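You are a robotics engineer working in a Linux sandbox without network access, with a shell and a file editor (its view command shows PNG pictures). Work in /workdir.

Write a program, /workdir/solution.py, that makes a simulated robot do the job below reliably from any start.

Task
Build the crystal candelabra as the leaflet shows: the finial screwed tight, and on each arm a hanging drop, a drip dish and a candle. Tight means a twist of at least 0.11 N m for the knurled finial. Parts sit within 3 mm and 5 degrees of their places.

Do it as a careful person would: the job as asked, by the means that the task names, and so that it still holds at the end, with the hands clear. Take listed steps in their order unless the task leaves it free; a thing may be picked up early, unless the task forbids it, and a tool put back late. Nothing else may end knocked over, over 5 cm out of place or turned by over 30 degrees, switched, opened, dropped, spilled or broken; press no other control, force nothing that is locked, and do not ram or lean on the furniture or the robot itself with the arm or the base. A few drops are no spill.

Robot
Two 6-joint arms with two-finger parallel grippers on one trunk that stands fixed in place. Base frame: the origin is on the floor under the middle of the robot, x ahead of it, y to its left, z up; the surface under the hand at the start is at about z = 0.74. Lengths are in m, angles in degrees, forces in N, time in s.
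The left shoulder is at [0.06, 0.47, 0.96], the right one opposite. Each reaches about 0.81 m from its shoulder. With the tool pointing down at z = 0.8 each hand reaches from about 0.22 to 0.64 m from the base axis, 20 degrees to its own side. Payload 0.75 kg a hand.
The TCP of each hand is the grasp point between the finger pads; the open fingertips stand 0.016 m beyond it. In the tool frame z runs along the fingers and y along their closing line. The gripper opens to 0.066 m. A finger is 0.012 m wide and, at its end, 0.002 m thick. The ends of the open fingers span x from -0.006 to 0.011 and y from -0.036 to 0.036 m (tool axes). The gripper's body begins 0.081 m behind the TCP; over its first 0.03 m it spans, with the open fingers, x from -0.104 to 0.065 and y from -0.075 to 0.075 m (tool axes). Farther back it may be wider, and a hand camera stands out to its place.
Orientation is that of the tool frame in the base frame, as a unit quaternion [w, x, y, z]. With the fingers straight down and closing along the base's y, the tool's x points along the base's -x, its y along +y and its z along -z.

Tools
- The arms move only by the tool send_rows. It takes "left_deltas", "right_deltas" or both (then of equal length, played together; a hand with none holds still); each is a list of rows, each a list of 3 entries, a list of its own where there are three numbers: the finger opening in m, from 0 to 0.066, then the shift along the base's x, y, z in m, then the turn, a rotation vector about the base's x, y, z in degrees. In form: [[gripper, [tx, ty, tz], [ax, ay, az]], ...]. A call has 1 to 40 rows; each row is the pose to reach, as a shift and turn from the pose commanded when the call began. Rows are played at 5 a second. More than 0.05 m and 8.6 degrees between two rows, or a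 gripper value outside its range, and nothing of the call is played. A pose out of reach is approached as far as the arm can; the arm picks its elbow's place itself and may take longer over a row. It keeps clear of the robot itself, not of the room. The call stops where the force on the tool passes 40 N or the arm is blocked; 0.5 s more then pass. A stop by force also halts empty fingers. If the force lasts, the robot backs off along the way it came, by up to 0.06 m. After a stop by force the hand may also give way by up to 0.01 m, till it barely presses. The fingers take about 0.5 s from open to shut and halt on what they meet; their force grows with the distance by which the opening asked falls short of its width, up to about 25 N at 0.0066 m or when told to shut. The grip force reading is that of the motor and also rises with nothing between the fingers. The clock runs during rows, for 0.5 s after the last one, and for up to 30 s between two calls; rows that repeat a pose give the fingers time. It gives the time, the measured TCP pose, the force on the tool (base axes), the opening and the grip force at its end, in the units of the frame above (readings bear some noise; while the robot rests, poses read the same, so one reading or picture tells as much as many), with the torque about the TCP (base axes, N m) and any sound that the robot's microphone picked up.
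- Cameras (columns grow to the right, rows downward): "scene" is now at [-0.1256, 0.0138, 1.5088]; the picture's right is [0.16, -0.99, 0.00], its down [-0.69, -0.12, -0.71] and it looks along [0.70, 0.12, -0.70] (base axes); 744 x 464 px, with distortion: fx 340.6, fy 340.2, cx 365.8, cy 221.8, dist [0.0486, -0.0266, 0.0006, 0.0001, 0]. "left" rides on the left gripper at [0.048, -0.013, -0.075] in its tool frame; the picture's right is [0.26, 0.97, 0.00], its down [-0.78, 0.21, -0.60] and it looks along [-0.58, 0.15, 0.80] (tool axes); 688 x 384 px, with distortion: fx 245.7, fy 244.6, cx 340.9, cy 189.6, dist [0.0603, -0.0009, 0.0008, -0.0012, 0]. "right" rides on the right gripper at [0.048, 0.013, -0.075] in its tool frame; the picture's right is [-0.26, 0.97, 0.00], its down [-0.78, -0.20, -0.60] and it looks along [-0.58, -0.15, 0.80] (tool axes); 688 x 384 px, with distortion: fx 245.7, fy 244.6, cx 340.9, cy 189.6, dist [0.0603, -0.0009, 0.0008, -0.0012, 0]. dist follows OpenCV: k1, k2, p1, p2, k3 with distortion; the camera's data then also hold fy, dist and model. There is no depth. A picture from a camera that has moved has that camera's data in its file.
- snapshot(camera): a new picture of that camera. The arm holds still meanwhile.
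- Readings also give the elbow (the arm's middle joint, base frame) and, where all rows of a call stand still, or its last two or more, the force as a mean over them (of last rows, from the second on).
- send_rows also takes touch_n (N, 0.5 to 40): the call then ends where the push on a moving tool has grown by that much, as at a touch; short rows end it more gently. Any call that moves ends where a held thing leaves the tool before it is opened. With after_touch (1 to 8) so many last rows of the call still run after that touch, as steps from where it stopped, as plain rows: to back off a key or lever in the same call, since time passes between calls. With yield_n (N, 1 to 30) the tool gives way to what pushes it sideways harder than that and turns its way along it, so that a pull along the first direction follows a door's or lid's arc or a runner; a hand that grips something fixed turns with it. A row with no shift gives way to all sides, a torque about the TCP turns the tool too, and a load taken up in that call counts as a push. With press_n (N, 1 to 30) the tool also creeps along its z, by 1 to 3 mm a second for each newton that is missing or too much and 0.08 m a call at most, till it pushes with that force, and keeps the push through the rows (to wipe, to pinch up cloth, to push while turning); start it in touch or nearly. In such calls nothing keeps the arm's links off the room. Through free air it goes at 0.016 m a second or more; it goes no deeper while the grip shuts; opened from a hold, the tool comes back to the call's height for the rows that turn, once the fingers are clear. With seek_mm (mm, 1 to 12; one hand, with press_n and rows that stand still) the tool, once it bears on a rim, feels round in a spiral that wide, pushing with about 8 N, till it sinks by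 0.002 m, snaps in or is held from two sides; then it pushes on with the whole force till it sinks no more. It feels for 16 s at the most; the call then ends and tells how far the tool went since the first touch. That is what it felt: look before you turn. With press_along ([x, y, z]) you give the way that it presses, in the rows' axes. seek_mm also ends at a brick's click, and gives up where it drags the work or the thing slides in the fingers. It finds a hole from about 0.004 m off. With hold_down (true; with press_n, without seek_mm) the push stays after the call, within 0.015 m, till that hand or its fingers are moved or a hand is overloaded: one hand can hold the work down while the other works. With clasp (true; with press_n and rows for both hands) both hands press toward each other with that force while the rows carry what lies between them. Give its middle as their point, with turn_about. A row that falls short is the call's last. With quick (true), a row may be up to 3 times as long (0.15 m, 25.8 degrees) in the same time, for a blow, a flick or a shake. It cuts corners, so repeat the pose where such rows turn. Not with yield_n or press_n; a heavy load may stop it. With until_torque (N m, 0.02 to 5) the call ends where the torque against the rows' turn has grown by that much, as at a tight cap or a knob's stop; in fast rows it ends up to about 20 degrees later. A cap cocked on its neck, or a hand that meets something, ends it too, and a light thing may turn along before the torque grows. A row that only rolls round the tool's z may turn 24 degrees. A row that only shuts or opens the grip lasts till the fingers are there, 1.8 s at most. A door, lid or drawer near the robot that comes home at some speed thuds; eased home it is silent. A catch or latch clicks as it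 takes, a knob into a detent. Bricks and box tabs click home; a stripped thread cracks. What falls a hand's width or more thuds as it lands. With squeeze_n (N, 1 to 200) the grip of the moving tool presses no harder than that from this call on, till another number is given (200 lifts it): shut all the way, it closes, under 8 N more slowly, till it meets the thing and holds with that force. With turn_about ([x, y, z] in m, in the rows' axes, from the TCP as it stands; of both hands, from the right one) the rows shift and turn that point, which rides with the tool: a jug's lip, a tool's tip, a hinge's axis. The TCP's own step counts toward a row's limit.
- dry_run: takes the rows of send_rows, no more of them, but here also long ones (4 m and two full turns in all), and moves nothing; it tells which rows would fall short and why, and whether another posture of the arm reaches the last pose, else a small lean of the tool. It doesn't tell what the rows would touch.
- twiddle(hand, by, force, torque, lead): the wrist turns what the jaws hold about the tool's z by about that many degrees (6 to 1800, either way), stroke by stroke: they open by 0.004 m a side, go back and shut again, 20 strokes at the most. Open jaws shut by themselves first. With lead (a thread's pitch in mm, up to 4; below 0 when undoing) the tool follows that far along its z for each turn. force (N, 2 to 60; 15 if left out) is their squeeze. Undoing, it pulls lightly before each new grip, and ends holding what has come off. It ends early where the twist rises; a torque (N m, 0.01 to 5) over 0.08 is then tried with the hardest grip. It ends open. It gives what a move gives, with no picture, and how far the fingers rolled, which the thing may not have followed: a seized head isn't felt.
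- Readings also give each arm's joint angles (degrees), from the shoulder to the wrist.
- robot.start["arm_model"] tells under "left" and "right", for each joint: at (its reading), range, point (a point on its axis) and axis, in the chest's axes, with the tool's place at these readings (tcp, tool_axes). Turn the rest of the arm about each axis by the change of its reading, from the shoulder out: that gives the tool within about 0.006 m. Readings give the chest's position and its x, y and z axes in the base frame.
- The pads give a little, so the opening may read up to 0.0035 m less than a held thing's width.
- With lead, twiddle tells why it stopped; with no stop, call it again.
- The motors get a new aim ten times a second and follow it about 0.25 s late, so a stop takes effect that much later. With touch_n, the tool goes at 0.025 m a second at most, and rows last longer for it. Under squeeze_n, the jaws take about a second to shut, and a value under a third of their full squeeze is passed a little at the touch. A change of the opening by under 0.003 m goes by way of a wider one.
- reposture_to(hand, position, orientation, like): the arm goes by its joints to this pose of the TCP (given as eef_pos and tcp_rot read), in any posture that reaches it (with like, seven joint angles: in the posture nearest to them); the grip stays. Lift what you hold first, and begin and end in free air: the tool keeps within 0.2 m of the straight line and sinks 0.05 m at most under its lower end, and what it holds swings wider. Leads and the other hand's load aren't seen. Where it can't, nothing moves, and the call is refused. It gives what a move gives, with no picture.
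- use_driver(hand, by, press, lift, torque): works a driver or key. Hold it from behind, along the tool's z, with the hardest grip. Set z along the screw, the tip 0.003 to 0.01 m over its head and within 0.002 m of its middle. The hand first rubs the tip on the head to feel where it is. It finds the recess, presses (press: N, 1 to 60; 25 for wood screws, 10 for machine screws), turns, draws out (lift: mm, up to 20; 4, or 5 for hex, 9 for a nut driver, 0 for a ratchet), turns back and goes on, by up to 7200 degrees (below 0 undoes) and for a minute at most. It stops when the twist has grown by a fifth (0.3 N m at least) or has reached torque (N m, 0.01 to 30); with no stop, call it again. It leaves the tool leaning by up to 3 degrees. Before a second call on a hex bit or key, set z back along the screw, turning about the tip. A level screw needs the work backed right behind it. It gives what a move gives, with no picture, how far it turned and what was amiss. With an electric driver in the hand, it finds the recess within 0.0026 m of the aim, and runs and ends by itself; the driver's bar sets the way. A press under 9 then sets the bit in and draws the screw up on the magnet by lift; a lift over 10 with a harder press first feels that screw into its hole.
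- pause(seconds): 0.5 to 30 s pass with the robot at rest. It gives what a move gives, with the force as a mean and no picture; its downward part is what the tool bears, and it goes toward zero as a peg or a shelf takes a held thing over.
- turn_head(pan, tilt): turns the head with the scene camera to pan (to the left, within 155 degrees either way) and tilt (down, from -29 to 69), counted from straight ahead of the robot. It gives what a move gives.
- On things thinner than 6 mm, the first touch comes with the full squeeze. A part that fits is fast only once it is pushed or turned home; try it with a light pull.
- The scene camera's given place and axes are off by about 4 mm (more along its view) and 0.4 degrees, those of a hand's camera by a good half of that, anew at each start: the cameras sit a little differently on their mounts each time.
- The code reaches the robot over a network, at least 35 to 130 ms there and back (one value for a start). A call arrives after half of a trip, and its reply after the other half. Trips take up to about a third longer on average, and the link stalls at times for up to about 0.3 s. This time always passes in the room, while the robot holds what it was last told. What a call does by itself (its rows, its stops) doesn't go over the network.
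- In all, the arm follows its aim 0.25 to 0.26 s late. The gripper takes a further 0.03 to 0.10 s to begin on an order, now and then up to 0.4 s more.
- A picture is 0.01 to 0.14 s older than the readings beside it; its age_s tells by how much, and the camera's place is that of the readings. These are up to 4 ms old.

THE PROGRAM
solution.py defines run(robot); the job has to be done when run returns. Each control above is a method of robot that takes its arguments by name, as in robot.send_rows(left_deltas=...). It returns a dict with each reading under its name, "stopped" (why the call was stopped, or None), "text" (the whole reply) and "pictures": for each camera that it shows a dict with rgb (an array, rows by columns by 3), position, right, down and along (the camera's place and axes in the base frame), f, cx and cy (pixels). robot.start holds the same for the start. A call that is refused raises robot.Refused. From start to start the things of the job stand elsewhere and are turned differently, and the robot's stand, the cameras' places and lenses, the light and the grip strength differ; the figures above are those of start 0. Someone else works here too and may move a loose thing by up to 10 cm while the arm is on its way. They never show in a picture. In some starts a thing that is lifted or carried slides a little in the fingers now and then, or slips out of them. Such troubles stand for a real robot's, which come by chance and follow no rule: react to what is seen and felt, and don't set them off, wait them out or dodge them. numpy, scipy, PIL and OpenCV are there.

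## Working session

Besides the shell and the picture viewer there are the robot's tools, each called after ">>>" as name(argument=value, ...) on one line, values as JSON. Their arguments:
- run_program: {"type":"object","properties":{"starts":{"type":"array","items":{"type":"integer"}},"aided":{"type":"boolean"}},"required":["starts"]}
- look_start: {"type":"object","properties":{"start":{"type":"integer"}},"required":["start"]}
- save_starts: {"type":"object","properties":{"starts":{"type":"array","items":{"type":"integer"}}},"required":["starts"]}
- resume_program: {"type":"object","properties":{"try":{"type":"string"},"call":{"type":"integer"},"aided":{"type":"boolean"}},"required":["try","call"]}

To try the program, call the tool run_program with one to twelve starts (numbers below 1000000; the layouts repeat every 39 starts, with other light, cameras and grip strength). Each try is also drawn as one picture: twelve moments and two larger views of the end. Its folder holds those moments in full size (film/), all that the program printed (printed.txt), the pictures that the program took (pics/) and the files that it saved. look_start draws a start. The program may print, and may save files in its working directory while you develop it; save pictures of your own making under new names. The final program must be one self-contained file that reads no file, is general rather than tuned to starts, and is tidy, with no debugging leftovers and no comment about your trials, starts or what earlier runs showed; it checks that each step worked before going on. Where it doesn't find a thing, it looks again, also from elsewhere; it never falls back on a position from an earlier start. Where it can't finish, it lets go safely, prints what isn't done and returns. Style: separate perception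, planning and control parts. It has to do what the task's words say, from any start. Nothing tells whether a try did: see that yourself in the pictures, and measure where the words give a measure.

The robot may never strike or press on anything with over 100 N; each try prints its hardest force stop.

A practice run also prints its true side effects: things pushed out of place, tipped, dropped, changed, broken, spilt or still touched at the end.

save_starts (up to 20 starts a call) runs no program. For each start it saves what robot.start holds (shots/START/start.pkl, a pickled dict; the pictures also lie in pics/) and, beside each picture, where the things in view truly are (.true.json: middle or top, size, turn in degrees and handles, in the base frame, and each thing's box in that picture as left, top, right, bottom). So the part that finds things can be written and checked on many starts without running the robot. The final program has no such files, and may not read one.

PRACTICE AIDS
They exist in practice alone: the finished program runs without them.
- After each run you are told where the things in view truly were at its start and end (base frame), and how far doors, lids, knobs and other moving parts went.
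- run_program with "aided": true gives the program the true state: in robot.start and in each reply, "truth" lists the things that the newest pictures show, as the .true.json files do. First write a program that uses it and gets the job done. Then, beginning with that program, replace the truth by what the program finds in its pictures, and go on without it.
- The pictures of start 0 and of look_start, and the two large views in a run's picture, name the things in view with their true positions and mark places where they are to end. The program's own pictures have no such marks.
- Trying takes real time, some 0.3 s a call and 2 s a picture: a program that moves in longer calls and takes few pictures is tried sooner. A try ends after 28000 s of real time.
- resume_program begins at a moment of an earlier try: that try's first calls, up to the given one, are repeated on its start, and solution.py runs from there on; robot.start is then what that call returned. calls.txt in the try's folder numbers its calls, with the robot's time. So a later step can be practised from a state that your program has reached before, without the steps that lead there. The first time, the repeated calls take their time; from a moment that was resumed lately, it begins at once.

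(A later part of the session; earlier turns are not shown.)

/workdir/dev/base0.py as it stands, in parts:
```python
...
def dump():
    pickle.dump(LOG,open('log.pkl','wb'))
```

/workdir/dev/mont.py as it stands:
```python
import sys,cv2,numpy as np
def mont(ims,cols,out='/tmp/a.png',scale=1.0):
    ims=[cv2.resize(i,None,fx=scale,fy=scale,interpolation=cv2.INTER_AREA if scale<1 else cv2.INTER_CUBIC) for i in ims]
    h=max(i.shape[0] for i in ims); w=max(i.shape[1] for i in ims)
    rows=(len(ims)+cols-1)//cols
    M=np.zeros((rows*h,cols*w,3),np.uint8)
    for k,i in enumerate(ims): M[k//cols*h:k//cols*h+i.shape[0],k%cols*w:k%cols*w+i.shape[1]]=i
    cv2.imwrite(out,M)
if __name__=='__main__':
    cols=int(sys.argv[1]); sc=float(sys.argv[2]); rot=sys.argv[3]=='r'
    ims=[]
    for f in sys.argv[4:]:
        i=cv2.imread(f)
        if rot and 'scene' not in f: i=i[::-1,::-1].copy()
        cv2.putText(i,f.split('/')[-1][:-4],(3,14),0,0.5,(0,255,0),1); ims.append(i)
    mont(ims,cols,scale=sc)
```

View /tmp/a.png

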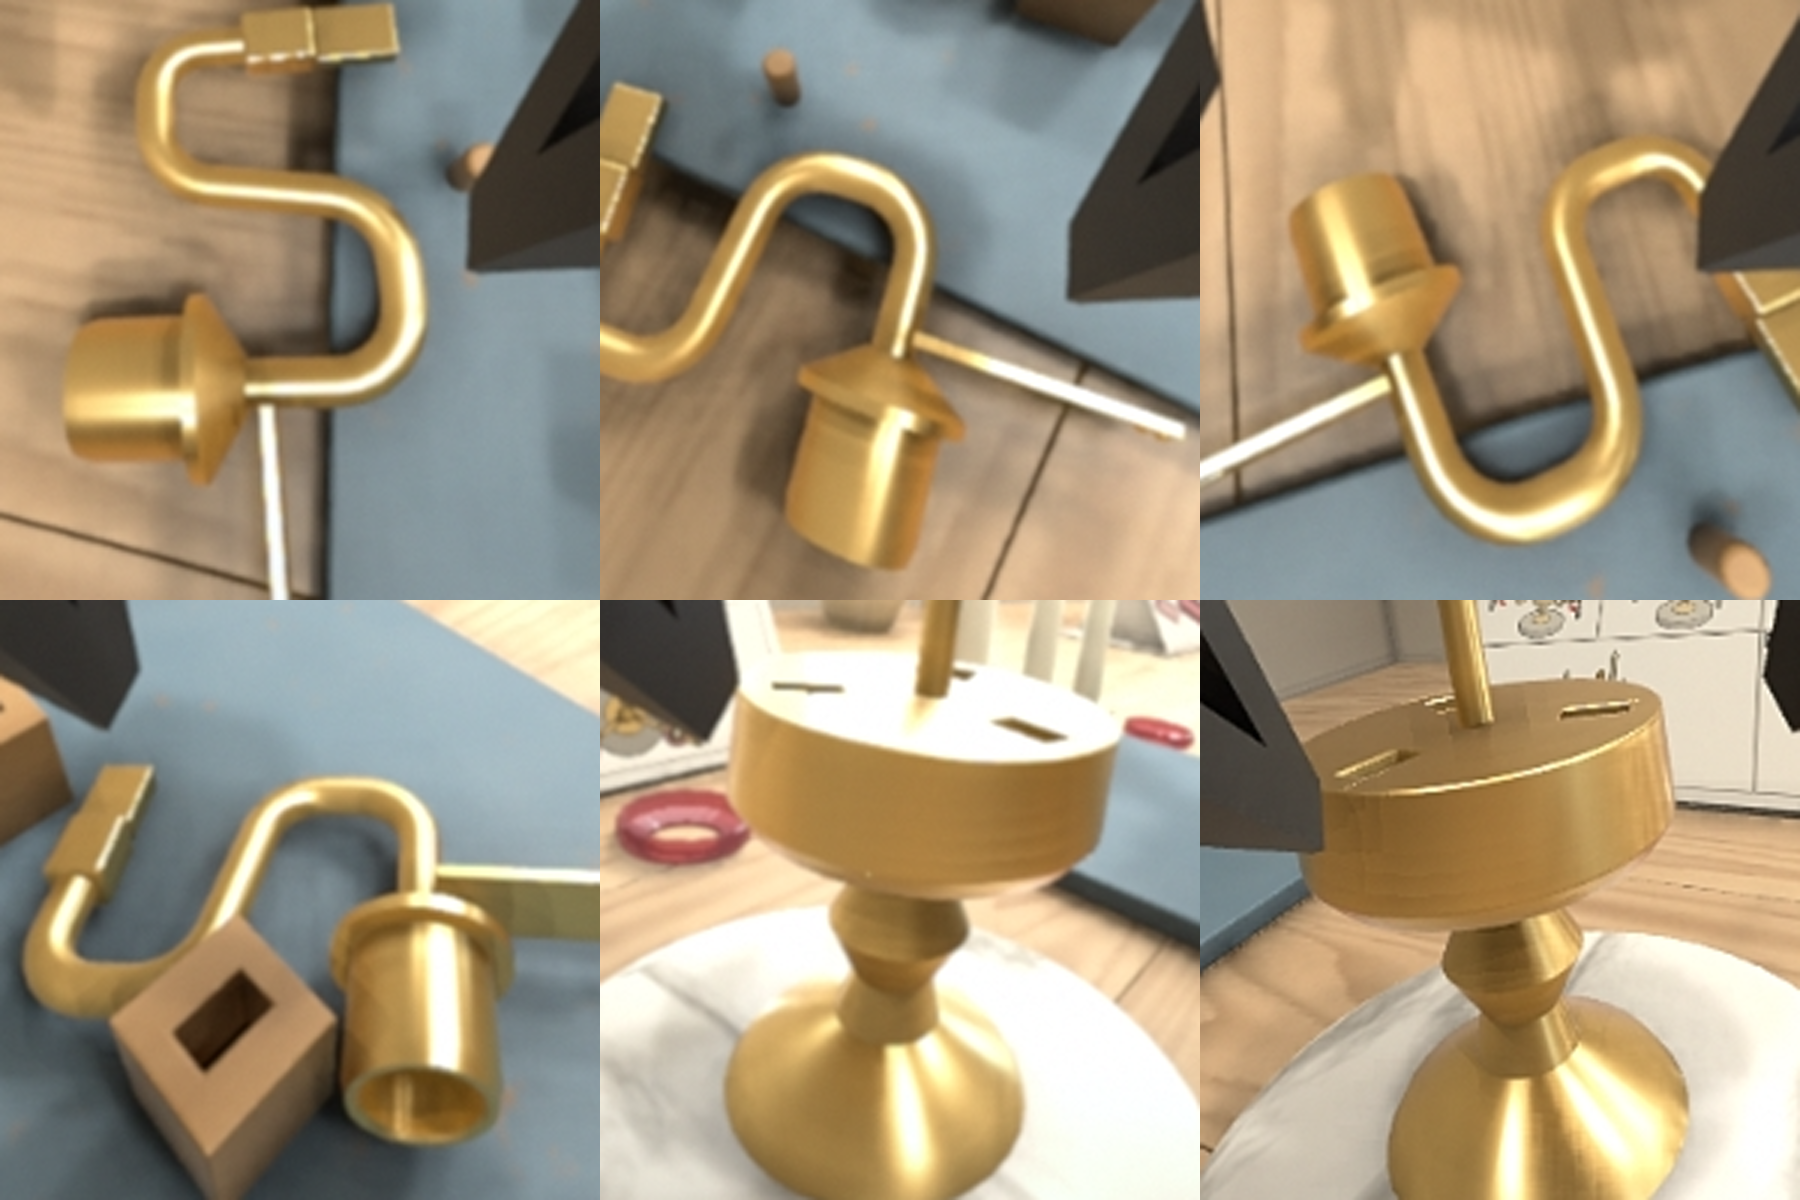

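```bash
mkdir -p /workdir/src && cd /workdir && cat > src/00_head.py <<'E'
"""Builds the crystal candelabra with two arms, three cameras and 3-D models of the parts.

The file has four parts: shared geometry, perception, planning and control, and ends with the job itself.
Lengths are in metres and angles in degrees, except in the part drawings, which are in millimetres.
"""
import itertools
from dataclasses import dataclass, field

import cv2
import numpy as np
from scipy import ndimage
from scipy.spatial.transform import Rotation

cv2.setNumThreads(1)
E
cat > src/10_geometry.py <<'E'


# ======================================================================================================================
# Geometry
# ======================================================================================================================

MM = 0.001
X, Y, Z = np.eye(3)


def unit(v):
    v = np.asarray(v, float)
    return v / np.maximum(np.linalg.norm(v, axis=-1, keepdims=True), 1e-12)


def length(v):
    return float(np.linalg.norm(v))


def rotation(vector):
    """The matrix of a rotation vector in radians."""
    return cv2.Rodrigues(np.asarray(vector, float))[0]


def rotation_vector(matrix):
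    return Rotation.from_matrix(matrix).as_rotvec()


def about(axis, degrees):
    return rotation(np.asarray(axis) * np.radians(degrees))


def pose(position=(0, 0, 0), turn=None):
    frame = np.eye(4)
    frame[:3, 3] = position
    if turn is not None:
        frame[:3, :3] = turn
    return frame


def inverse(frame):
    return pose(-frame[:3, :3].T @ frame[:3, 3], frame[:3, :3].T)


def apply(frame, points):
    return np.asarray(points) @ frame[:3, :3].T + frame[:3, 3]


def shifted(frame, shift):
    return pose(frame[:3, 3] + shift, frame[:3, :3])


def nudged(frame, step):
    """The frame moved by step[:3] and turned about its own origin by step[3:] (radians), both in the parent's axes."""
    return pose(frame[:3, 3] + step[:3], rotation(step[3:]) @ frame[:3, :3])


def difference(frame, reference):
    """The step that nudges the reference onto the frame."""
    return np.r_[frame[:3, 3] - reference[:3, 3], rotation_vector(frame[:3, :3] @ reference[:3, :3].T)]


def turned_about(frame, turn, point):
    return pose(point + turn @ (frame[:3, 3] - point), turn @ frame[:3, :3])


def angle_between(a, b):
    return float(np.degrees(np.arccos(np.clip(unit(a) @ unit(b), -1, 1))))


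def aligning(a, b):
    """The smallest rotation that takes direction a to direction b."""
    axis = np.cross(a, b)
    if length(axis) < 1e-9:
        axis = np.cross(a, X if abs(unit(a)[0]) < 0.9 else Y)
    return about(unit(axis), angle_between(a, b))


def heading(v):
    return float(np.degrees(np.arctan2(v[1], v[0])))


def wrapped(degrees, period=360):
    return (degrees + period / 2) % period - period / 2


def skew(v):
    return np.array([[0, -v[2], v[1]], [v[2], 0, -v[0]], [-v[1], v[0], 0]])


class Mesh:
    """Triangles with outward normals and their edges, from pieces of (vertices in mm, faces, material)."""

    def __init__(self, *pieces):
        starts = np.cumsum([0] + [len(piece[0]) for piece in pieces])
        self.vertices = np.vstack([piece[0] for piece in pieces]) * MM
        self.faces = np.vstack([piece[1] + start for piece, start in zip(pieces, starts)])
        self.material = np.concatenate([np.full(len(piece[1]), piece[2]) for piece in pieces])
        corners = self.vertices[self.faces]
        self.normals = unit(np.cross(corners[:, 1] - corners[:, 0], corners[:, 2] - corners[:, 0]))
        self.offsets = (self.normals * corners[:, 0]).sum(1)
        sides = np.sort(self.faces[:, [0, 1, 1, 2, 2, 0]].reshape(-1, 2), axis=1)
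        order = np.lexsort(sides.T)
        shared = np.flatnonzero((sides[order[1:]] == sides[order[:-1]]).all(1))
        self.edges = sides[order[shared]]
        self.beside = np.c_[order[shared], order[shared + 1]] // 3
        self.sharp = (self.normals[self.beside[:, 0]] * self.normals[self.beside[:, 1]]).sum(1) < 0.5
        self.middle = (self.vertices.min(0) + self.vertices.max(0)) / 2
        self.radius = np.linalg.norm(self.vertices - self.middle, axis=1).max()


def skin(rings, material):
    """A surface over closed rings of points; the rings run anticlockwise about the way from one to the next."""
    rings = np.asarray(rings, float)
    count, size = rings.shape[:2]
    index = np.arange(count * size).reshape(count, size)
    a, b = index[:-1], np.roll(index[:-1], -1, axis=1)
    c, d = np.roll(index[1:], -1, axis=1), index[1:]
    faces = np.r_[np.stack([a, b, c], -1).reshape(-1, 3), np.stack([a, c, d], -1).reshape(-1, 3)]
    return rings.reshape(-1, 3), faces, material


def lathe(profile, material, at=(0, 0, 0), sides=24):
    """A body turned about z; the profile of (radius, z) goes up the outside."""
    turns = np.linspace(0, 2 * np.pi, sides, endpoint=False)
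    grow = 2 / (1 + np.cos(np.pi / sides))
    rings = [np.c_[grow * max(r, 0.01) * np.cos(turns), grow * max(r, 0.01) * np.sin(turns), np.full(sides, z)]
             for r, z in profile]
    return skin(np.array(rings) + at, material)


def slab(profile, material, at=(0, 0, 0), turn=0):
    """Like a lathe with a rectangular section; the profile holds (half length, half width, z)."""
    rings = [[(a, b, z), (-a, b, z), (-a, -b, z), (a, -b, z)] for a, b, z in np.maximum(profile, [0.01, 0.01, -1e3])]
    return skin((np.array(rings) + at) @ about(Z, turn).T, material)


def box(xs, ys, zs, material):
    a, b = (xs[1] - xs[0]) / 2, (ys[1] - ys[0]) / 2
    return slab([(0, 0, zs[0]), (a, b, zs[0]), (a, b, zs[1]), (0, 0, zs[1])], material, (np.mean(xs), np.mean(ys), 0))


def tube(path, radius, material, sides=10):
    """A round tube along a path of (x, z) points."""
    middle = np.insert(np.asarray(path, float), 1, 0, axis=1)
    across = np.cross(Y, unit(np.gradient(middle, axis=0)))
    turns = np.linspace(0, 2 * np.pi, sides, endpoint=False)[:, None]
    radius = radius * 2 / (1 + np.cos(np.pi / sides))
    return skin([p + radius * (np.cos(turns) * n + np.sin(turns) * Y) for p, n in zip(middle, across)], material)
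E
cat > dev/pm.py <<'E'
# parametric models for calibration
import sys; sys.path.insert(0,'/workdir/dev')
exec(open('/workdir/src/00_head.py').read()); exec(open('/workdir/src/10_geometry.py').read())
BRASS,PINK,BLUE,WOOD,WHITE,OAK,GLASS,DARK=range(8)
from scipy.interpolate import CubicSpline
def plate(xs,ys,z0,z1,mat):
    return box(xs,ys,(z0,z1),mat)
def m_arm(p):
    pts=[(0,p['bh']-1)]+[(p[f'tx{i}'],p[f'tz{i}']) for i in range(11)]+[(p['cx'],p['c0']+1)]
    return Mesh(box((-p['ta'],p['ta']),(-p['tb'],p['tb']),(-p['th'],0),BRASS),box((-p['ba'],p['ba']),(-p['bb'],p['bb']),(0,p['bh']),BRASS),
      tube(pts,p['tr'],BRASS),
      lathe([(0,p['c0']),(p['cr0'],p['c0']),(p['fr'],p['c1']),(p['fr'],p['c2']),(p['cr'],p['c2']),(p['cr2'],p['c3']),(p['ci'],p['c3']),(p['ci'],p['c4']),(0,p['c4'])],BRASS,(p['cx'],0,0)),
      fork(p))
def fork(p):
    w,s,a,b,c=p['fw'],p['sw'],p['f0'],p['f1'],p['f2']
    out=[(a,-w),(c,-w),(c,-s),(b,-s),(b,s),(c,s),(c,w),(a,w)]
    V,F,_=skin([[(x,y,z) for x,y in out] for z in (p['fz0'],p['fz1'])],BRASS)
    cap=np.array([(0,1,2),(0,2,3),(0,3,4),(0,4,7),(4,5,6),(4,6,7)])
    return V,np.r_[F,cap[:,::-1],cap+8],BRASS
P_arm=dict(ta=6,tb=4,th=20,ba=6.5,bb=6,bh=16,tr=4.5,cx=80,c0=22,cr0=6,fr=19,c1=31,c2=34.5,cr=14.5,cr2=14,c3=61,ci=11,c4=40,fw=10,sw=3,f0=80,f1=122,f2=138.5,fz0=15.5,fz1=18.5)
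for i,(x,z) in enumerate([(0.5,26),(6,36),(16,39),(27,36),(34,26),(38,0),(44,-10),(54,-15),(66,-15),(77,-9),(80,2)]): P_arm[f'tx{i}']=x; P_arm[f'tz{i}']=z
def m_stand(p):
    h=p['hz']
    pcs=[lathe([(0,0),(80,0),(80,p['b1']),(p['br'],p['b2']),(0,p['b2'])],WHITE,sides=48),
      lathe([(p['r0'],p['b2']-1),(p['r0'],p['z0']),(p['r1'],p['z1']),(p['r2'],p['z2']),(p['r3'],p['z3']),(p['r4'],p['z4']),(p['r5'],p['z5']),(p['r6'],p['z6']),(p['hr'],p['z7']),(p['hr'],h),(0,h)],BRASS,sides=36),
      lathe([(p['rr'],h-1),(p['rr'],235),(0,235)],BRASS,sides=12)]
    for k in range(3): pcs.append(slab([(p['sa'],p['sb'],h-0.5),(p['sa'],p['sb'],h+0.05),(0,0,h+0.05)],DARK,(p['sr'],0,0),120*k+p['so']))
    return Mesh(*pcs)
P_stand=dict(b1=18,b2=22,br=76,r0=34,z0=25,r1=11,z1=44,r2=8,z2=54,r3=14,z3=68,r4=9,z4=80,r5=12,z5=86,r6=34,z6=90,z7=94,hr=40,hz=118,rr=4,sa=6.5,sb=4.5,sr=27,so=0)
def m_column(p):
    return Mesh(lathe([(p['ri'],0)]+[(p[f'r{i}'],p.get(f'z{i}',0 if i==0 else 105)) for i in range(8)]+[(p['ri'],105),(p['ri'],0)],PINK))
P_column=dict(ri=5,r0=13,r1=13,z1=6,r2=9,z2=16,r3=11,z3=40,r4=16.5,z4=65,r5=14,z5=82,r6=9,z6=95,r7=11.5)
def m_finial(p):
    return Mesh(lathe([(0,0),(p['r0'],0),(p['r0'],p['z1']),(p['r2'],p['z2']),(0,p['z2'])],BRASS),lathe([(p['r2'],p['z2']),(p['r3'],p['z3']),(p['r4'],p['z4']),(0,50)],GLASS))
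P_finial=dict(r0=14,z1=14,r2=8,z2=20,r3=13.5,z3=28,r4=11,z4=38)
def m_dish(p):
    return Mesh(lathe([(p['ri'],0),(p['r0'],0),(p['r1'],p['z1']),(p['r2'],14),(p['r3'],14),(p['r4'],p['z4']),(p['ri'],p['z5']),(p['ri'],0)],PINK,sides=32))
P_dish=dict(ri=15.5,r0=20,r1=27.5,z1=7,r2=28,r3=25.5,r4=24,z4=8,z5=3)
def m_candle(p):
    return Mesh(lathe([(0,0),(p['r0'],0),(p['r1'],p['z1']),(p['r2'],p['z2']),(0,p['z2'])],WHITE))
P_candle=dict(r0=10.5,r1=9,z1=106,r2=2,z2=116)
def m_drop(p):
    return Mesh(lathe([(0,p['h0']),(p['r0'],p['h0']),(p['hr'],p['h1']),(p['hr'],p['h2']),(p['r3'],80),(0,80)],BRASS,sides=16),lathe([(p['nr'],p['n0']-1),(p['nr'],p['h0']+1)],BRASS,sides=10),
       lathe([(0,0),(p['g1'],p['gz1']),(p['g2'],p['gz2']),(3,p['n0']),(0,p['n0'])],GLASS,sides=12))
P_drop=dict(h0=62,r0=3,hr=7,h1=66,h2=77,r3=4.5,nr=2,n0=48,g1=9,gz1=12,g2=9,gz2=36)
def block(x,y,a,b,h,ha,hb):
    return slab([(a,b,13),(a,b,h),(ha,hb,h),(ha,hb,15),(0,0,15)],OAK,(x,y,0))
def m_aboard(p):
    return Mesh(box((-120,120),(-160,160),(0,14),BLUE),*[block(p['x'],y,p['a'],p['b'],p['h'],p['ha'],p['hb']) for y in (-100,0,100)])
P_aboard=dict(x=-50,a=14,b=14,h=48,ha=6.5,hb=4.5)
def m_cboard(p):
    return Mesh(box((-120,120),(-160,160),(0,14),BLUE),*[box((x-p['da'],x+p['da']),(-110-p['da'],-110+p['da']),(13,p['dh']),OAK) for x in (-80,0,80)],*[box((x-p['ca'],x+p['ca']),(100-p['ca'],100+p['ca']),(13,p['ch']),OAK) for x in (-80,0,80)])
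P_cboard=dict(da=17,dh=48,ca=18,ch=32)
MODELS={'scroll arm':(m_arm,P_arm),'candelabra stand':(m_stand,P_stand),'pink glass column':(m_column,P_column),'knurled finial':(m_finial,P_finial),'pink drip dish':(m_dish,P_dish),'cream candle':(m_candle,P_candle),'crystal drop':(m_drop,P_drop),'arm board':(m_aboard,P_aboard),'candle board':(m_cboard,P_cboard)}
E
cat > dev/cal.py <<'E'
from pm import *
import pickle,json,os
class Pic:
    maps={}
    def __init__(s,d,name,reply):
        s.name=name; s.reply=reply; s.f=np.array([d['f'],d['fy']]); s.c=np.array([d['cx'],d['cy']]); h,w=d['rgb'].shape[:2]; s.size=(w,h)
        K=np.array([[d['f'],0,d['cx']],[0,d['fy'],d['cy']],[0,0,1]])
        mx,my=cv2.initUndistortRectifyMap(K,np.array(d['dist'],float),None,K,(w,h),cv2.CV_32FC1)
        s.rgb=cv2.remap(d['rgb'],mx,my,cv2.INTER_CUBIC)
        ok=(mx>1)&(mx<w-2)&(my>1)&(my<h-2)
        if name!='scene':
            mxv=s.rgb.max(-1).astype(int); dark=(mxv<100)&(mxv-s.rgb.min(-1)<16)
            dark=cv2.morphologyEx(dark.astype('u1'),cv2.MORPH_OPEN,np.ones((7,7)))
            n,l=cv2.connectedComponents(dark); keep=[k for k in np.unique(l[-40:]) if k]
            ok&=~(cv2.dilate(np.isin(l,keep).astype('u1'),np.ones((11,11)))>0)
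        s.ok=ok
        R=np.array([d['right'],d['down'],d['along']],float).T; u,_,v=np.linalg.svd(R)
        s.T0=pose(d['position'],u@v); s.T=s.T0.copy()
        lab=cv2.cvtColor(s.rgb.astype('f4')/255,cv2.COLOR_RGB2Lab); s.feat=lab*np.array([0.6,1,1],'f4')
    def proj(s,P): return P[...,:2]/np.maximum(P[...,2:],1e-3)*s.f+s.c
def contour(mesh,T,pic,spacing=5):
    eye=-T[:3,:3].T@T[:3,3]; front=mesh.normals@eye>mesh.offsets
    a,b=front[mesh.beside[:,0]],front[mesh.beside[:,1]]
    sel=np.flatnonzero((a!=b)|(a&b&mesh.sharp)); e=mesh.edges[sel]
    Vc=apply(T,mesh.vertices); uv=pic.proj(Vc)
    good=(Vc[e,2]>0.02).all(1); sel=sel[good]; e=e[good]
    d=uv[e[:,1]]-uv[e[:,0]]; L=np.minimum(np.linalg.norm(d,axis=1),1500)
    cum=np.r_[0,np.cumsum(L)]; at=np.arange(spacing/2,cum[-1],spacing); k=np.searchsorted(cum,at)-1; t=(at-cum[k])/L[k]
    e=e[k]; P=Vc[e[:,0]]*(1-t[:,None])+Vc[e[:,1]]*t[:,None]
    n=unit(d[k])[:,::-1]*[1,-1]
    f=np.where(a[sel],mesh.beside[sel,0],mesh.beside[sel,1])[k]
    n*=np.where(((pic.proj(P)-uv[mesh.faces[f]].mean(1))*n).sum(1)<0,-1,1)[:,None]
    u=pic.proj(P); ok=(u>2).all(1)&(u<np.array(pic.size)-3).all(1); ok[ok]=pic.ok[u[ok,1].astype(int),u[ok,0].astype(int)]
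    return dict(e=e[ok],t=t[ok],P=P[ok],n=n[ok],u=u[ok],sil=(a!=b)[sel][k][ok],mat=mesh.material[f][ok]),Vc[mesh.faces[front]]
def hidden(pic,u,z,tri,eps=0.0008):
    tri=tri[(tri[...,2]>0.01).all(1)]
    uv=pic.proj(tri); lo,hi=uv.min(1),uv.max(1)
    i,j=np.nonzero((u[:,None,0]>lo[:,0])&(u[:,None,0]<hi[:,0])&(u[:,None,1]>lo[:,1])&(u[:,None,1]<hi[:,1]))
    r=uv[j]-u[i,None]; w=r[:,[1,2,0],0]*r[:,[2,0,1],1]-r[:,[1,2,0],1]*r[:,[2,0,1],0]; w=w/(w.sum(1,keepdims=True)+1e-12)
    hit=(w>0).all(1)&((w/tri[j,:,2]).sum(1)>1/(z[i]-eps))
    out=np.zeros(len(u),bool); out[i[hit]]=True; return out
def search(pic,u,n,R):
    s=np.arange(-R-1,R+1.01,0.5); tg=n[:,::-1]*[1,-1]
    pr=0
    for o in (-1.2,0,1.2):
        q=(u+o*tg)[:,None]+n[:,None]*s[None,:,None]; pr=pr+cv2.remap(pic.feat,q[...,0].astype('f4'),q[...,1].astype('f4'),cv2.INTER_LINEAR)/3
    g=np.linalg.norm(pr[:,4:]-pr[:,:-4],axis=-1); s=s[2:-2]
    pk=np.zeros_like(g,bool); pk[:,1:-1]=(g[:,1:-1]>=g[:,2:])&(g[:,1:-1]>g[:,:-2])
    sc=np.where(pk,np.minimum(g,18)*np.exp(-0.5*(s/(0.7*R))**2),0); k=np.clip(sc.argmax(1),1,len(s)-2); i=np.arange(len(u))
    a,b,c=g[i,k-1],g[i,k],g[i,k+1]; off=s[k]+0.5*np.clip(0.5*(a-c)/np.minimum(a-2*b+c,-1e-6),-1,1)
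    return off,np.clip((b-2)/8,0,1)*(sc.max(1)>0)
def visible(pic,objs,meshes,spacing=5):
    Ti=inverse(pic.T); cs=[]; tris=[]
    for o in objs:
        m=meshes[o['name']]; T=Ti@o['T']; c=apply(T,m.middle)
        if c[2]<-m.radius or np.linalg.norm(c)>(0.6 if pic.name!='scene' else 3): cs.append(None); continue
        c,t=contour(m,T,pic,spacing); cs.append(c); tris.append(t)
    tris=np.vstack(tris)
    for k,c in enumerate(cs):
        if c is None or not len(c['u']): cs[k]=None; continue
        uv=pic.proj(tris); near=(uv.max(1)>c['u'].min(0)).all(1)&(uv.min(1)<c['u'].max(0)).all(1)
        ok=~hidden(pic,c['u']+0.3*c['n']*c['sil'][:,None],c['P'][:,2],tris[near])&(c['mat']!=GLASS)
        cs[k]={a:b[ok] for a,b in c.items()} if ok.any() else None
    return cs
def overlay(pic,objs,meshes,scale=2,crop=None):
    im=cv2.resize(pic.rgb[...,::-1],None,fx=scale,fy=scale,interpolation=cv2.INTER_CUBIC)
    for c in visible(pic,objs,meshes,2.5):
        if c is None: continue
        for u in c['u']: cv2.circle(im,tuple(int(a) for a in ((u+0.5)*scale-0.5)*4),int(1.2*scale),(0,255,0) if scale<3 else (255,0,0),-1,cv2.LINE_AA,2)
    if pic.name!='scene': im=im[::-1,::-1]
    if crop: x,y,w=crop; im=im[(y-w//2)*scale:(y+w//2)*scale,(x-w//2)*scale:(x+w//2)*scale]
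    return im.copy()
def truth_objs(things,meshes):
    out=[]
    for t in things:
        if t['name'] not in meshes: continue
        m=meshes[t['name']]; R=about(Z,t['yaw'])
        if t['name']=='scroll arm': R=R@(about(Y,t['tilt']) if t['tilt']<8 else about(X,t['tilt']))
        mid={'cream candle':[0,0,0.061],'arm board':[0,0,.024],'candle board':[0,0,.024]}.get(t['name'],m.middle)
        T=pose(np.array(t['centre'])-R@mid,R)
        out.append(dict(name=t['name'],T=T,T0=T.copy(),truth=t,mid=np.array(mid)))
    return out
def all_truth(s):
    T={}
    for c in ['scene','left','right']:
        for t in json.load(open(f'/workdir/shots/{s}/pics/000_{c}.true.json'))['things']: T[(t['name'],tuple(t['centre']))]=t
    return list(T.values())
E
cat > /tmp/t.py <<'E'
import sys; sys.path.insert(0,'/workdir/dev')
from cal import *
from mont import mont
meshes={k:f(p) for k,(f,p) in MODELS.items()}
LOG=pickle.load(open('/workdir/runs/005_start11/log.pkl','rb'))
pics=[Pic(r['pictures'][c],c,r) for t,c,r in LOG]
th=all_truth(11)+[dict(name='arm board',centre=[0.408,0.28,0.764],yaw=-89,tilt=0)]
objs=truth_objs(th,meshes)
mont([overlay(pics[0],objs,meshes,2)[150:918,300:1400]]+[overlay(pics[i],objs,meshes,2) for i in (5,18,24)],2,scale=0.7)
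E
python3 /tmp/t.py
```

```text
(no output)
```

View /tmp/a.png

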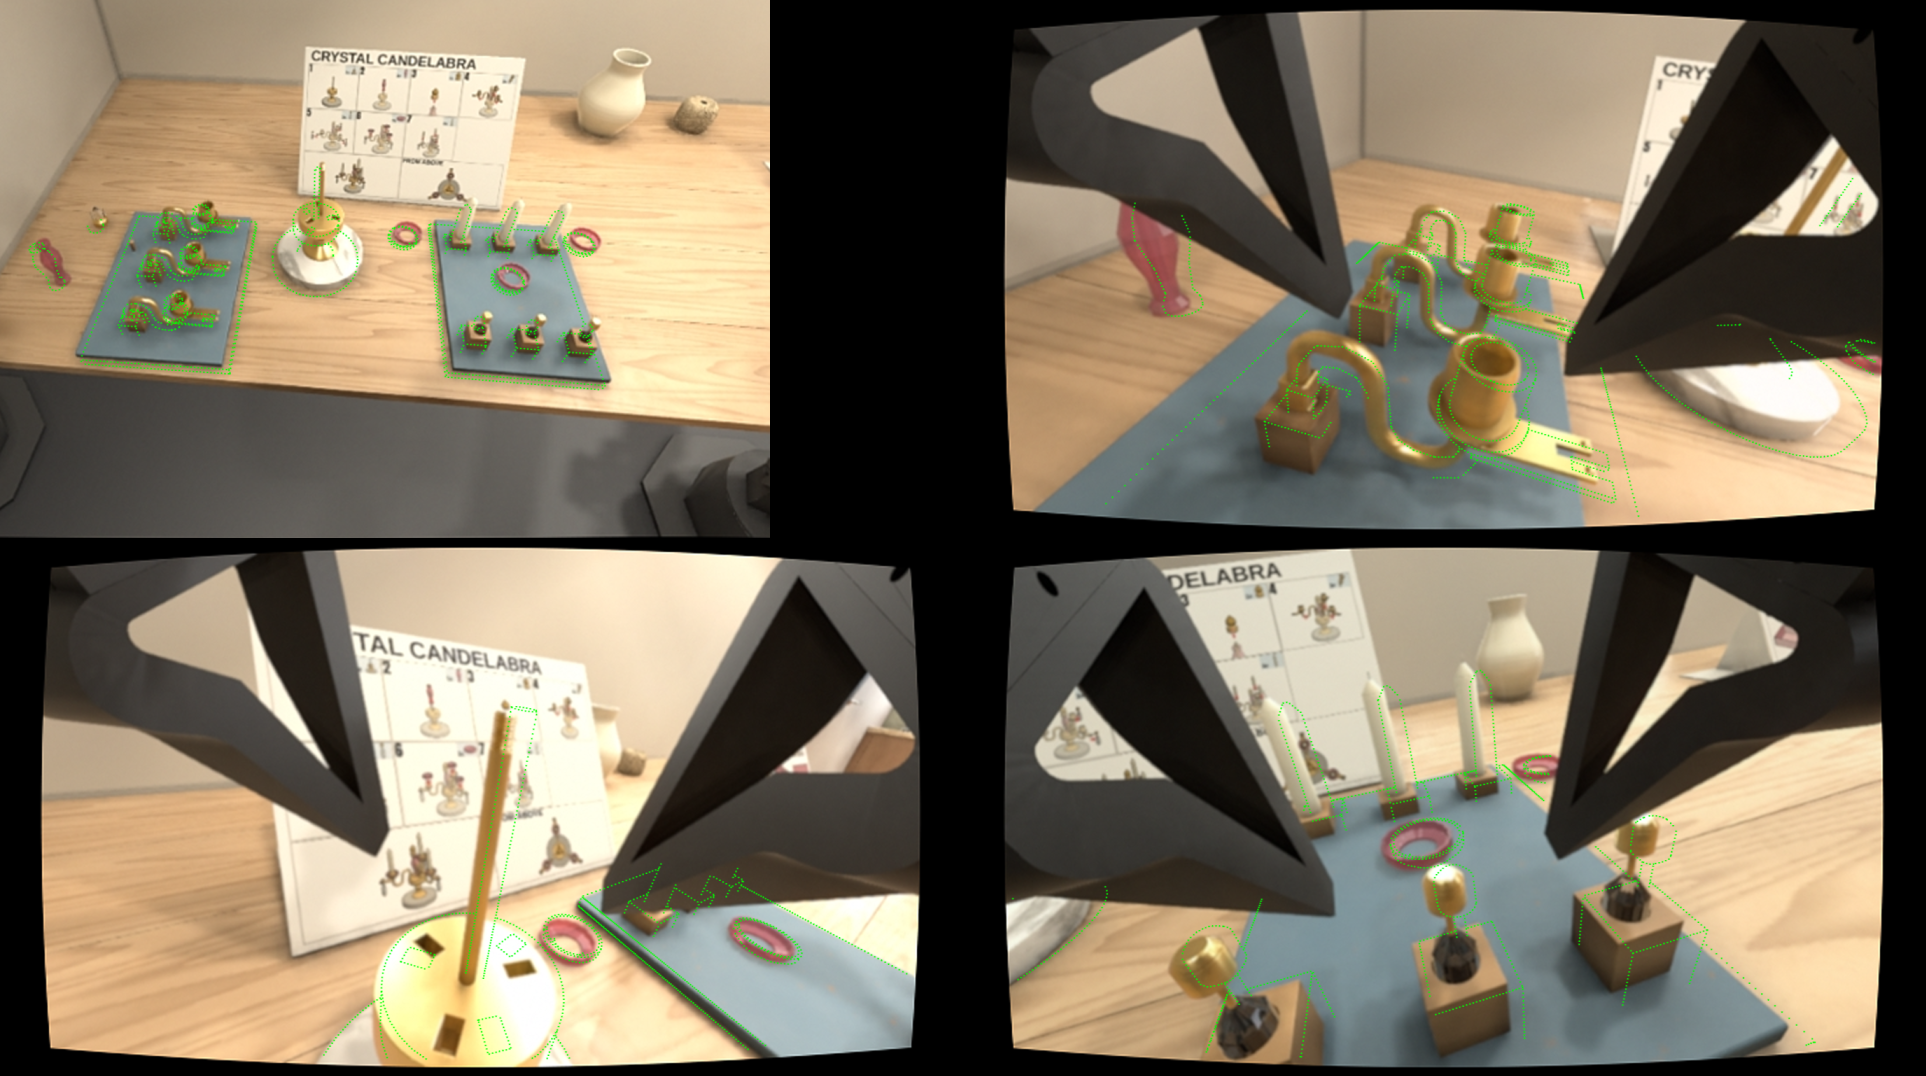

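```bash
cd /workdir && sed -i 's/P_aboard=dict(x=-50/P_aboard=dict(x=-31/' dev/pm.py && cat > dev/ba.py <<'E'
from cal import *
import scipy.sparse as sp, scipy.sparse.linalg as spl
def load():
    meshes={k:f(p) for k,(f,p) in MODELS.items()}; sets=[]
    for s,run in [(11,'005_start11'),(0,'006_start0')]+[(s,f'008_start{s}') for s in (3,31,24,28,12,16)]:
        if s==11: raw=[(c,r) for t,c,r in pickle.load(open(f'/workdir/runs/{run}/log.pkl','rb'))]
        else: raw=[(k['camera'],o) for i,(n,k,o) in enumerate(pickle.load(open(f'/workdir/runs/{run}/calls.pkl','rb'))) if n=='snapshot' and not(s==0 and i>70)]
        pics=[Pic(r['pictures'][c],c,r) for c,r in raw]
        for p in pics: p.reply={k:v for k,v in p.reply.items() if k!='pictures'}
        th=all_truth(s)
        for c,r in raw:
            for t in r['truth']:
                if 'board' in t['name'] and t['name'] not in [a['name'] for a in th]: th.append(t)
        names=[a['name'] for a in th]
        if 'arm board' not in names:
            up=sorted([t for t in th if t['name']=='scroll arm' and t['tilt']==3],key=lambda t:t['centre'][0]); a=up[0]; R=about(Z,a['yaw'])
            slot={11:-1,3:-1,12:0,16:-1,24:0,28:0,31:-1}[s]
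            c=np.array(a['centre'])-R@[0.0357,0.1*slot,0.04]; th.append(dict(name='arm board',centre=c,yaw=a['yaw'],tilt=0,loose=1))
        if 'candle board' not in names:
            cs=[t for t in th if t['name']=='cream candle']; c=np.mean([t['centre'] for t in cs],0); R=about(Z,cs[0]['yaw'])
            th.append(dict(name='candle board',centre=c-R@[0,0.1,0.051],yaw=cs[0]['yaw'],tilt=0,loose=1))
        th=[t for t in th if t['tilt']<4 or (s==0 and t['name']=='scroll arm')]
        sets.append(dict(s=s,pics=pics,objs=truth_objs(th,meshes)))
    return sets
def coarse(pic,objs,meshes,R=22):
    cs=[c for c in visible(pic,objs,meshes,6) if c is not None]
    if not cs: return
    P=np.vstack([c['P'] for c in cs]); n=np.vstack([c['n'] for c in cs])
    g=cv2.GaussianBlur(pic.feat,(0,0),1.5); gx=cv2.Sobel(g,-1,1,0)/8; gy=cv2.Sobel(g,-1,0,1)/8
    a,b,c=(gx*gx).sum(-1),(gx*gy).sum(-1),(gy*gy).sum(-1); m=a+c; w=pic.ok/(m+2)
    A=cv2.GaussianBlur(np.dstack([(a-c)*w,2*b*w]),(0,0),2).astype('f4'); n2=np.c_[n[:,0]**2-n[:,1]**2,2*n[:,0]*n[:,1]]
    best=(-1e9,0); rng=np.random.default_rng(0); mu=np.zeros(6); sd=np.r_[[0.004]*3,[0.03]*3]*(0.3 if pic.name=='scene' else 1); sd0=sd.copy()
    for it in range(7):
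        D=mu+sd*rng.normal(size=(1200,6)); Q=P[None]-D[:,None,:3]-np.cross(D[:,None,3:],P[None]); u=pic.proj(Q).astype('f4')
        sc=(cv2.remap(A,u[...,0],u[...,1],cv2.INTER_LINEAR)*n2).sum((1,2))/len(P)-0.003*((D/sd0)**2).sum(1)
        k=np.argsort(-sc)[:40]; mu=D[k].mean(0); sd=0.75*D[k].std(0)+0.25*sd*0.6
    pic.T=pic.T@pose(mu[:3],rotation(mu[3:]))
def step(sets,params,R,geo=True,objfree=True,only=None):
    meshes={k:MODELS[k][0](params[k]) for k in MODELS}; idx={}; dV={}; n=0
    for k in MODELS:
        idx[k]=n; n+=len(params[k])
        dV[k]=np.stack([(MODELS[k][0]({**params[k],a:params[k][a]+0.1}).vertices-meshes[k].vertices)/0.1 for a in params[k]],-1) if geo else None
    ng=n
    for S in sets:
        for o in S['objs']+S['pics']:
            if isinstance(o,dict): o['i']=n
            else: o.i=n
            n+=6
    H=np.zeros((n,n)); b=np.zeros(n); tot=[]
    for k in MODELS:
        for j,a in enumerate(params[k]):
            w=1/1.5**2 if geo else 1e8; H[idx[k]+j,idx[k]+j]+=w; b[idx[k]+j]+=0.05*w*(MODELS[k][1][a]-params[k][a])*geo
    for S in sets:
        for o in S['objs']:
            t=o['truth']; tl=t['tilt']; loose=t.get('loose',0)
            sa=np.radians([0.2,0.2,0.4] if tl==0 else [1,1,1] if tl<5 else [8,8,8]); sc=np.full(3,0.0004)*(8 if loose else 1)
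            if t['name']=='scroll arm': sc*=2
            if not objfree: sa=sa*0+1e-5; sc=sc*0+1e-6
            m=o['T'][:3,:3]@o['mid']; r=np.r_[np.array(t['centre'])-o['T'][:3,3]-m,rotation_vector(o['T0'][:3,:3]@o['T'][:3,:3].T)]*objfree
            J=np.eye(6); J[:3,3:]=-skew(m); W=np.diag(1/np.r_[sc,sa]**2); i=o['i']; H[i:i+6,i:i+6]+=J.T@W@J; b[i:i+6]+=J.T@W@r
        for p in S['pics']:
            W=np.diag(1/np.r_[[0.008]*3,[0.05]*3]**2); i=p.i; H[i:i+6,i:i+6]+=W; b[i:i+6]+=W@difference(p.T0,p.T)
            if getattr(p,'bad',0): continue
            st=[]
            for o,c in zip(S['objs'],visible(p,S['objs'],meshes)):
                if c is None: continue
                off,w=search(p,c['u'],c['n'],R); P=c['P']; st.append(((np.abs(off)<1.2)&(w>0.2)))
                g=c['n']*p.f/P[:,2:]; g=np.c_[g,-(g*P[:,:2]).sum(1)/P[:,2]]@p.T[:3,:3].T; Pw=apply(p.T,P)
                Js=[g,np.cross(Pw-o['T'][:3,3],g),-g,-np.cross(Pw-p.T[:3,3],g)]; ii=[o['i']+np.arange(6),p.i+np.arange(6)]
                if geo and p.name!='scene':
                    D=dV[o['name']]; D=D[c['e'][:,0]]*(1-c['t'][:,None,None])+D[c['e'][:,1]]*c['t'][:,None,None]
                    Js.append(np.einsum('ni,nip->np',g@o['T'][:3,:3],D)); ii.append(idx[o['name']]+np.arange(D.shape[2]))
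                J=np.hstack(Js); ii=np.concatenate(ii); w=w/(1+(off/(0.3*R))**2)**2*0.3
                H[np.ix_(ii,ii)]+=J.T@(J*w[:,None]); b[ii]+=J.T@(w*off)
            p.q=np.concatenate(st).mean() if st else 0; tot.append(p.q)
    d=np.sqrt(np.diag(H)); x=np.linalg.solve(H/d/d[:,None],b/d)/d
    for k in MODELS:
        for j,a in enumerate(params[k]): params[k][a]+=x[idx[k]+j]*1.4
    for S in sets:
        for o in S['objs']: o['T']=nudged(o['T'],x[o['i']:o['i']+6]*1.4)
        for p in S['pics']: p.T=nudged(p.T,x[p.i:p.i+6]*1.4)
    return np.mean(tot)
def save(sets,params,f='/workdir/dev/ba.pkl'): pickle.dump(([([p.T for p in S['pics']],[o['T'] for o in S['objs']]) for S in sets],params),open(f,'wb'))
def restore(f='/workdir/dev/ba.pkl'):
    sets=load(); st,params=pickle.load(open(f,'rb'))
    for S,(a,b) in zip(sets,st):
        for p,T in zip(S['pics'],a): p.T=T
        for o,T in zip(S['objs'],b): o['T']=T
    for k in MODELS: params[k]={a:params[k].get(a,v) for a,v in MODELS[k][1].items()}
    return sets,params
def meshes_of(params): return {k:MODELS[k][0](params[k]) for k in MODELS}
E
cat > /tmp/t.py <<'E'
import sys; sys.path.insert(0,'/workdir/dev')
from ba import *
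from mont import mont
sets=load(); params={k:dict(v[1]) for k,v in MODELS.items()}; meshes=meshes_of(params)
for S in sets:
    for p in S['pics']: coarse(p,S['objs'],meshes)
for R in (8,8,6,6): print(step(sets,params,R,geo=False,objfree=False))
save(sets,params)
S=sets[1]
mont([overlay(S['pics'][i],S['objs'],meshes,2,(344,234,300)) for i in (1,3,7,9,13,15)],3,scale=1)
E
time python3 /tmp/t.py
```

```text
0.5987088953637164
0.6665845164452145
0.6978945481785076
0.7000333058297742
real	1m7.103s
user	1m3.921s
sys	0m3.139s
```

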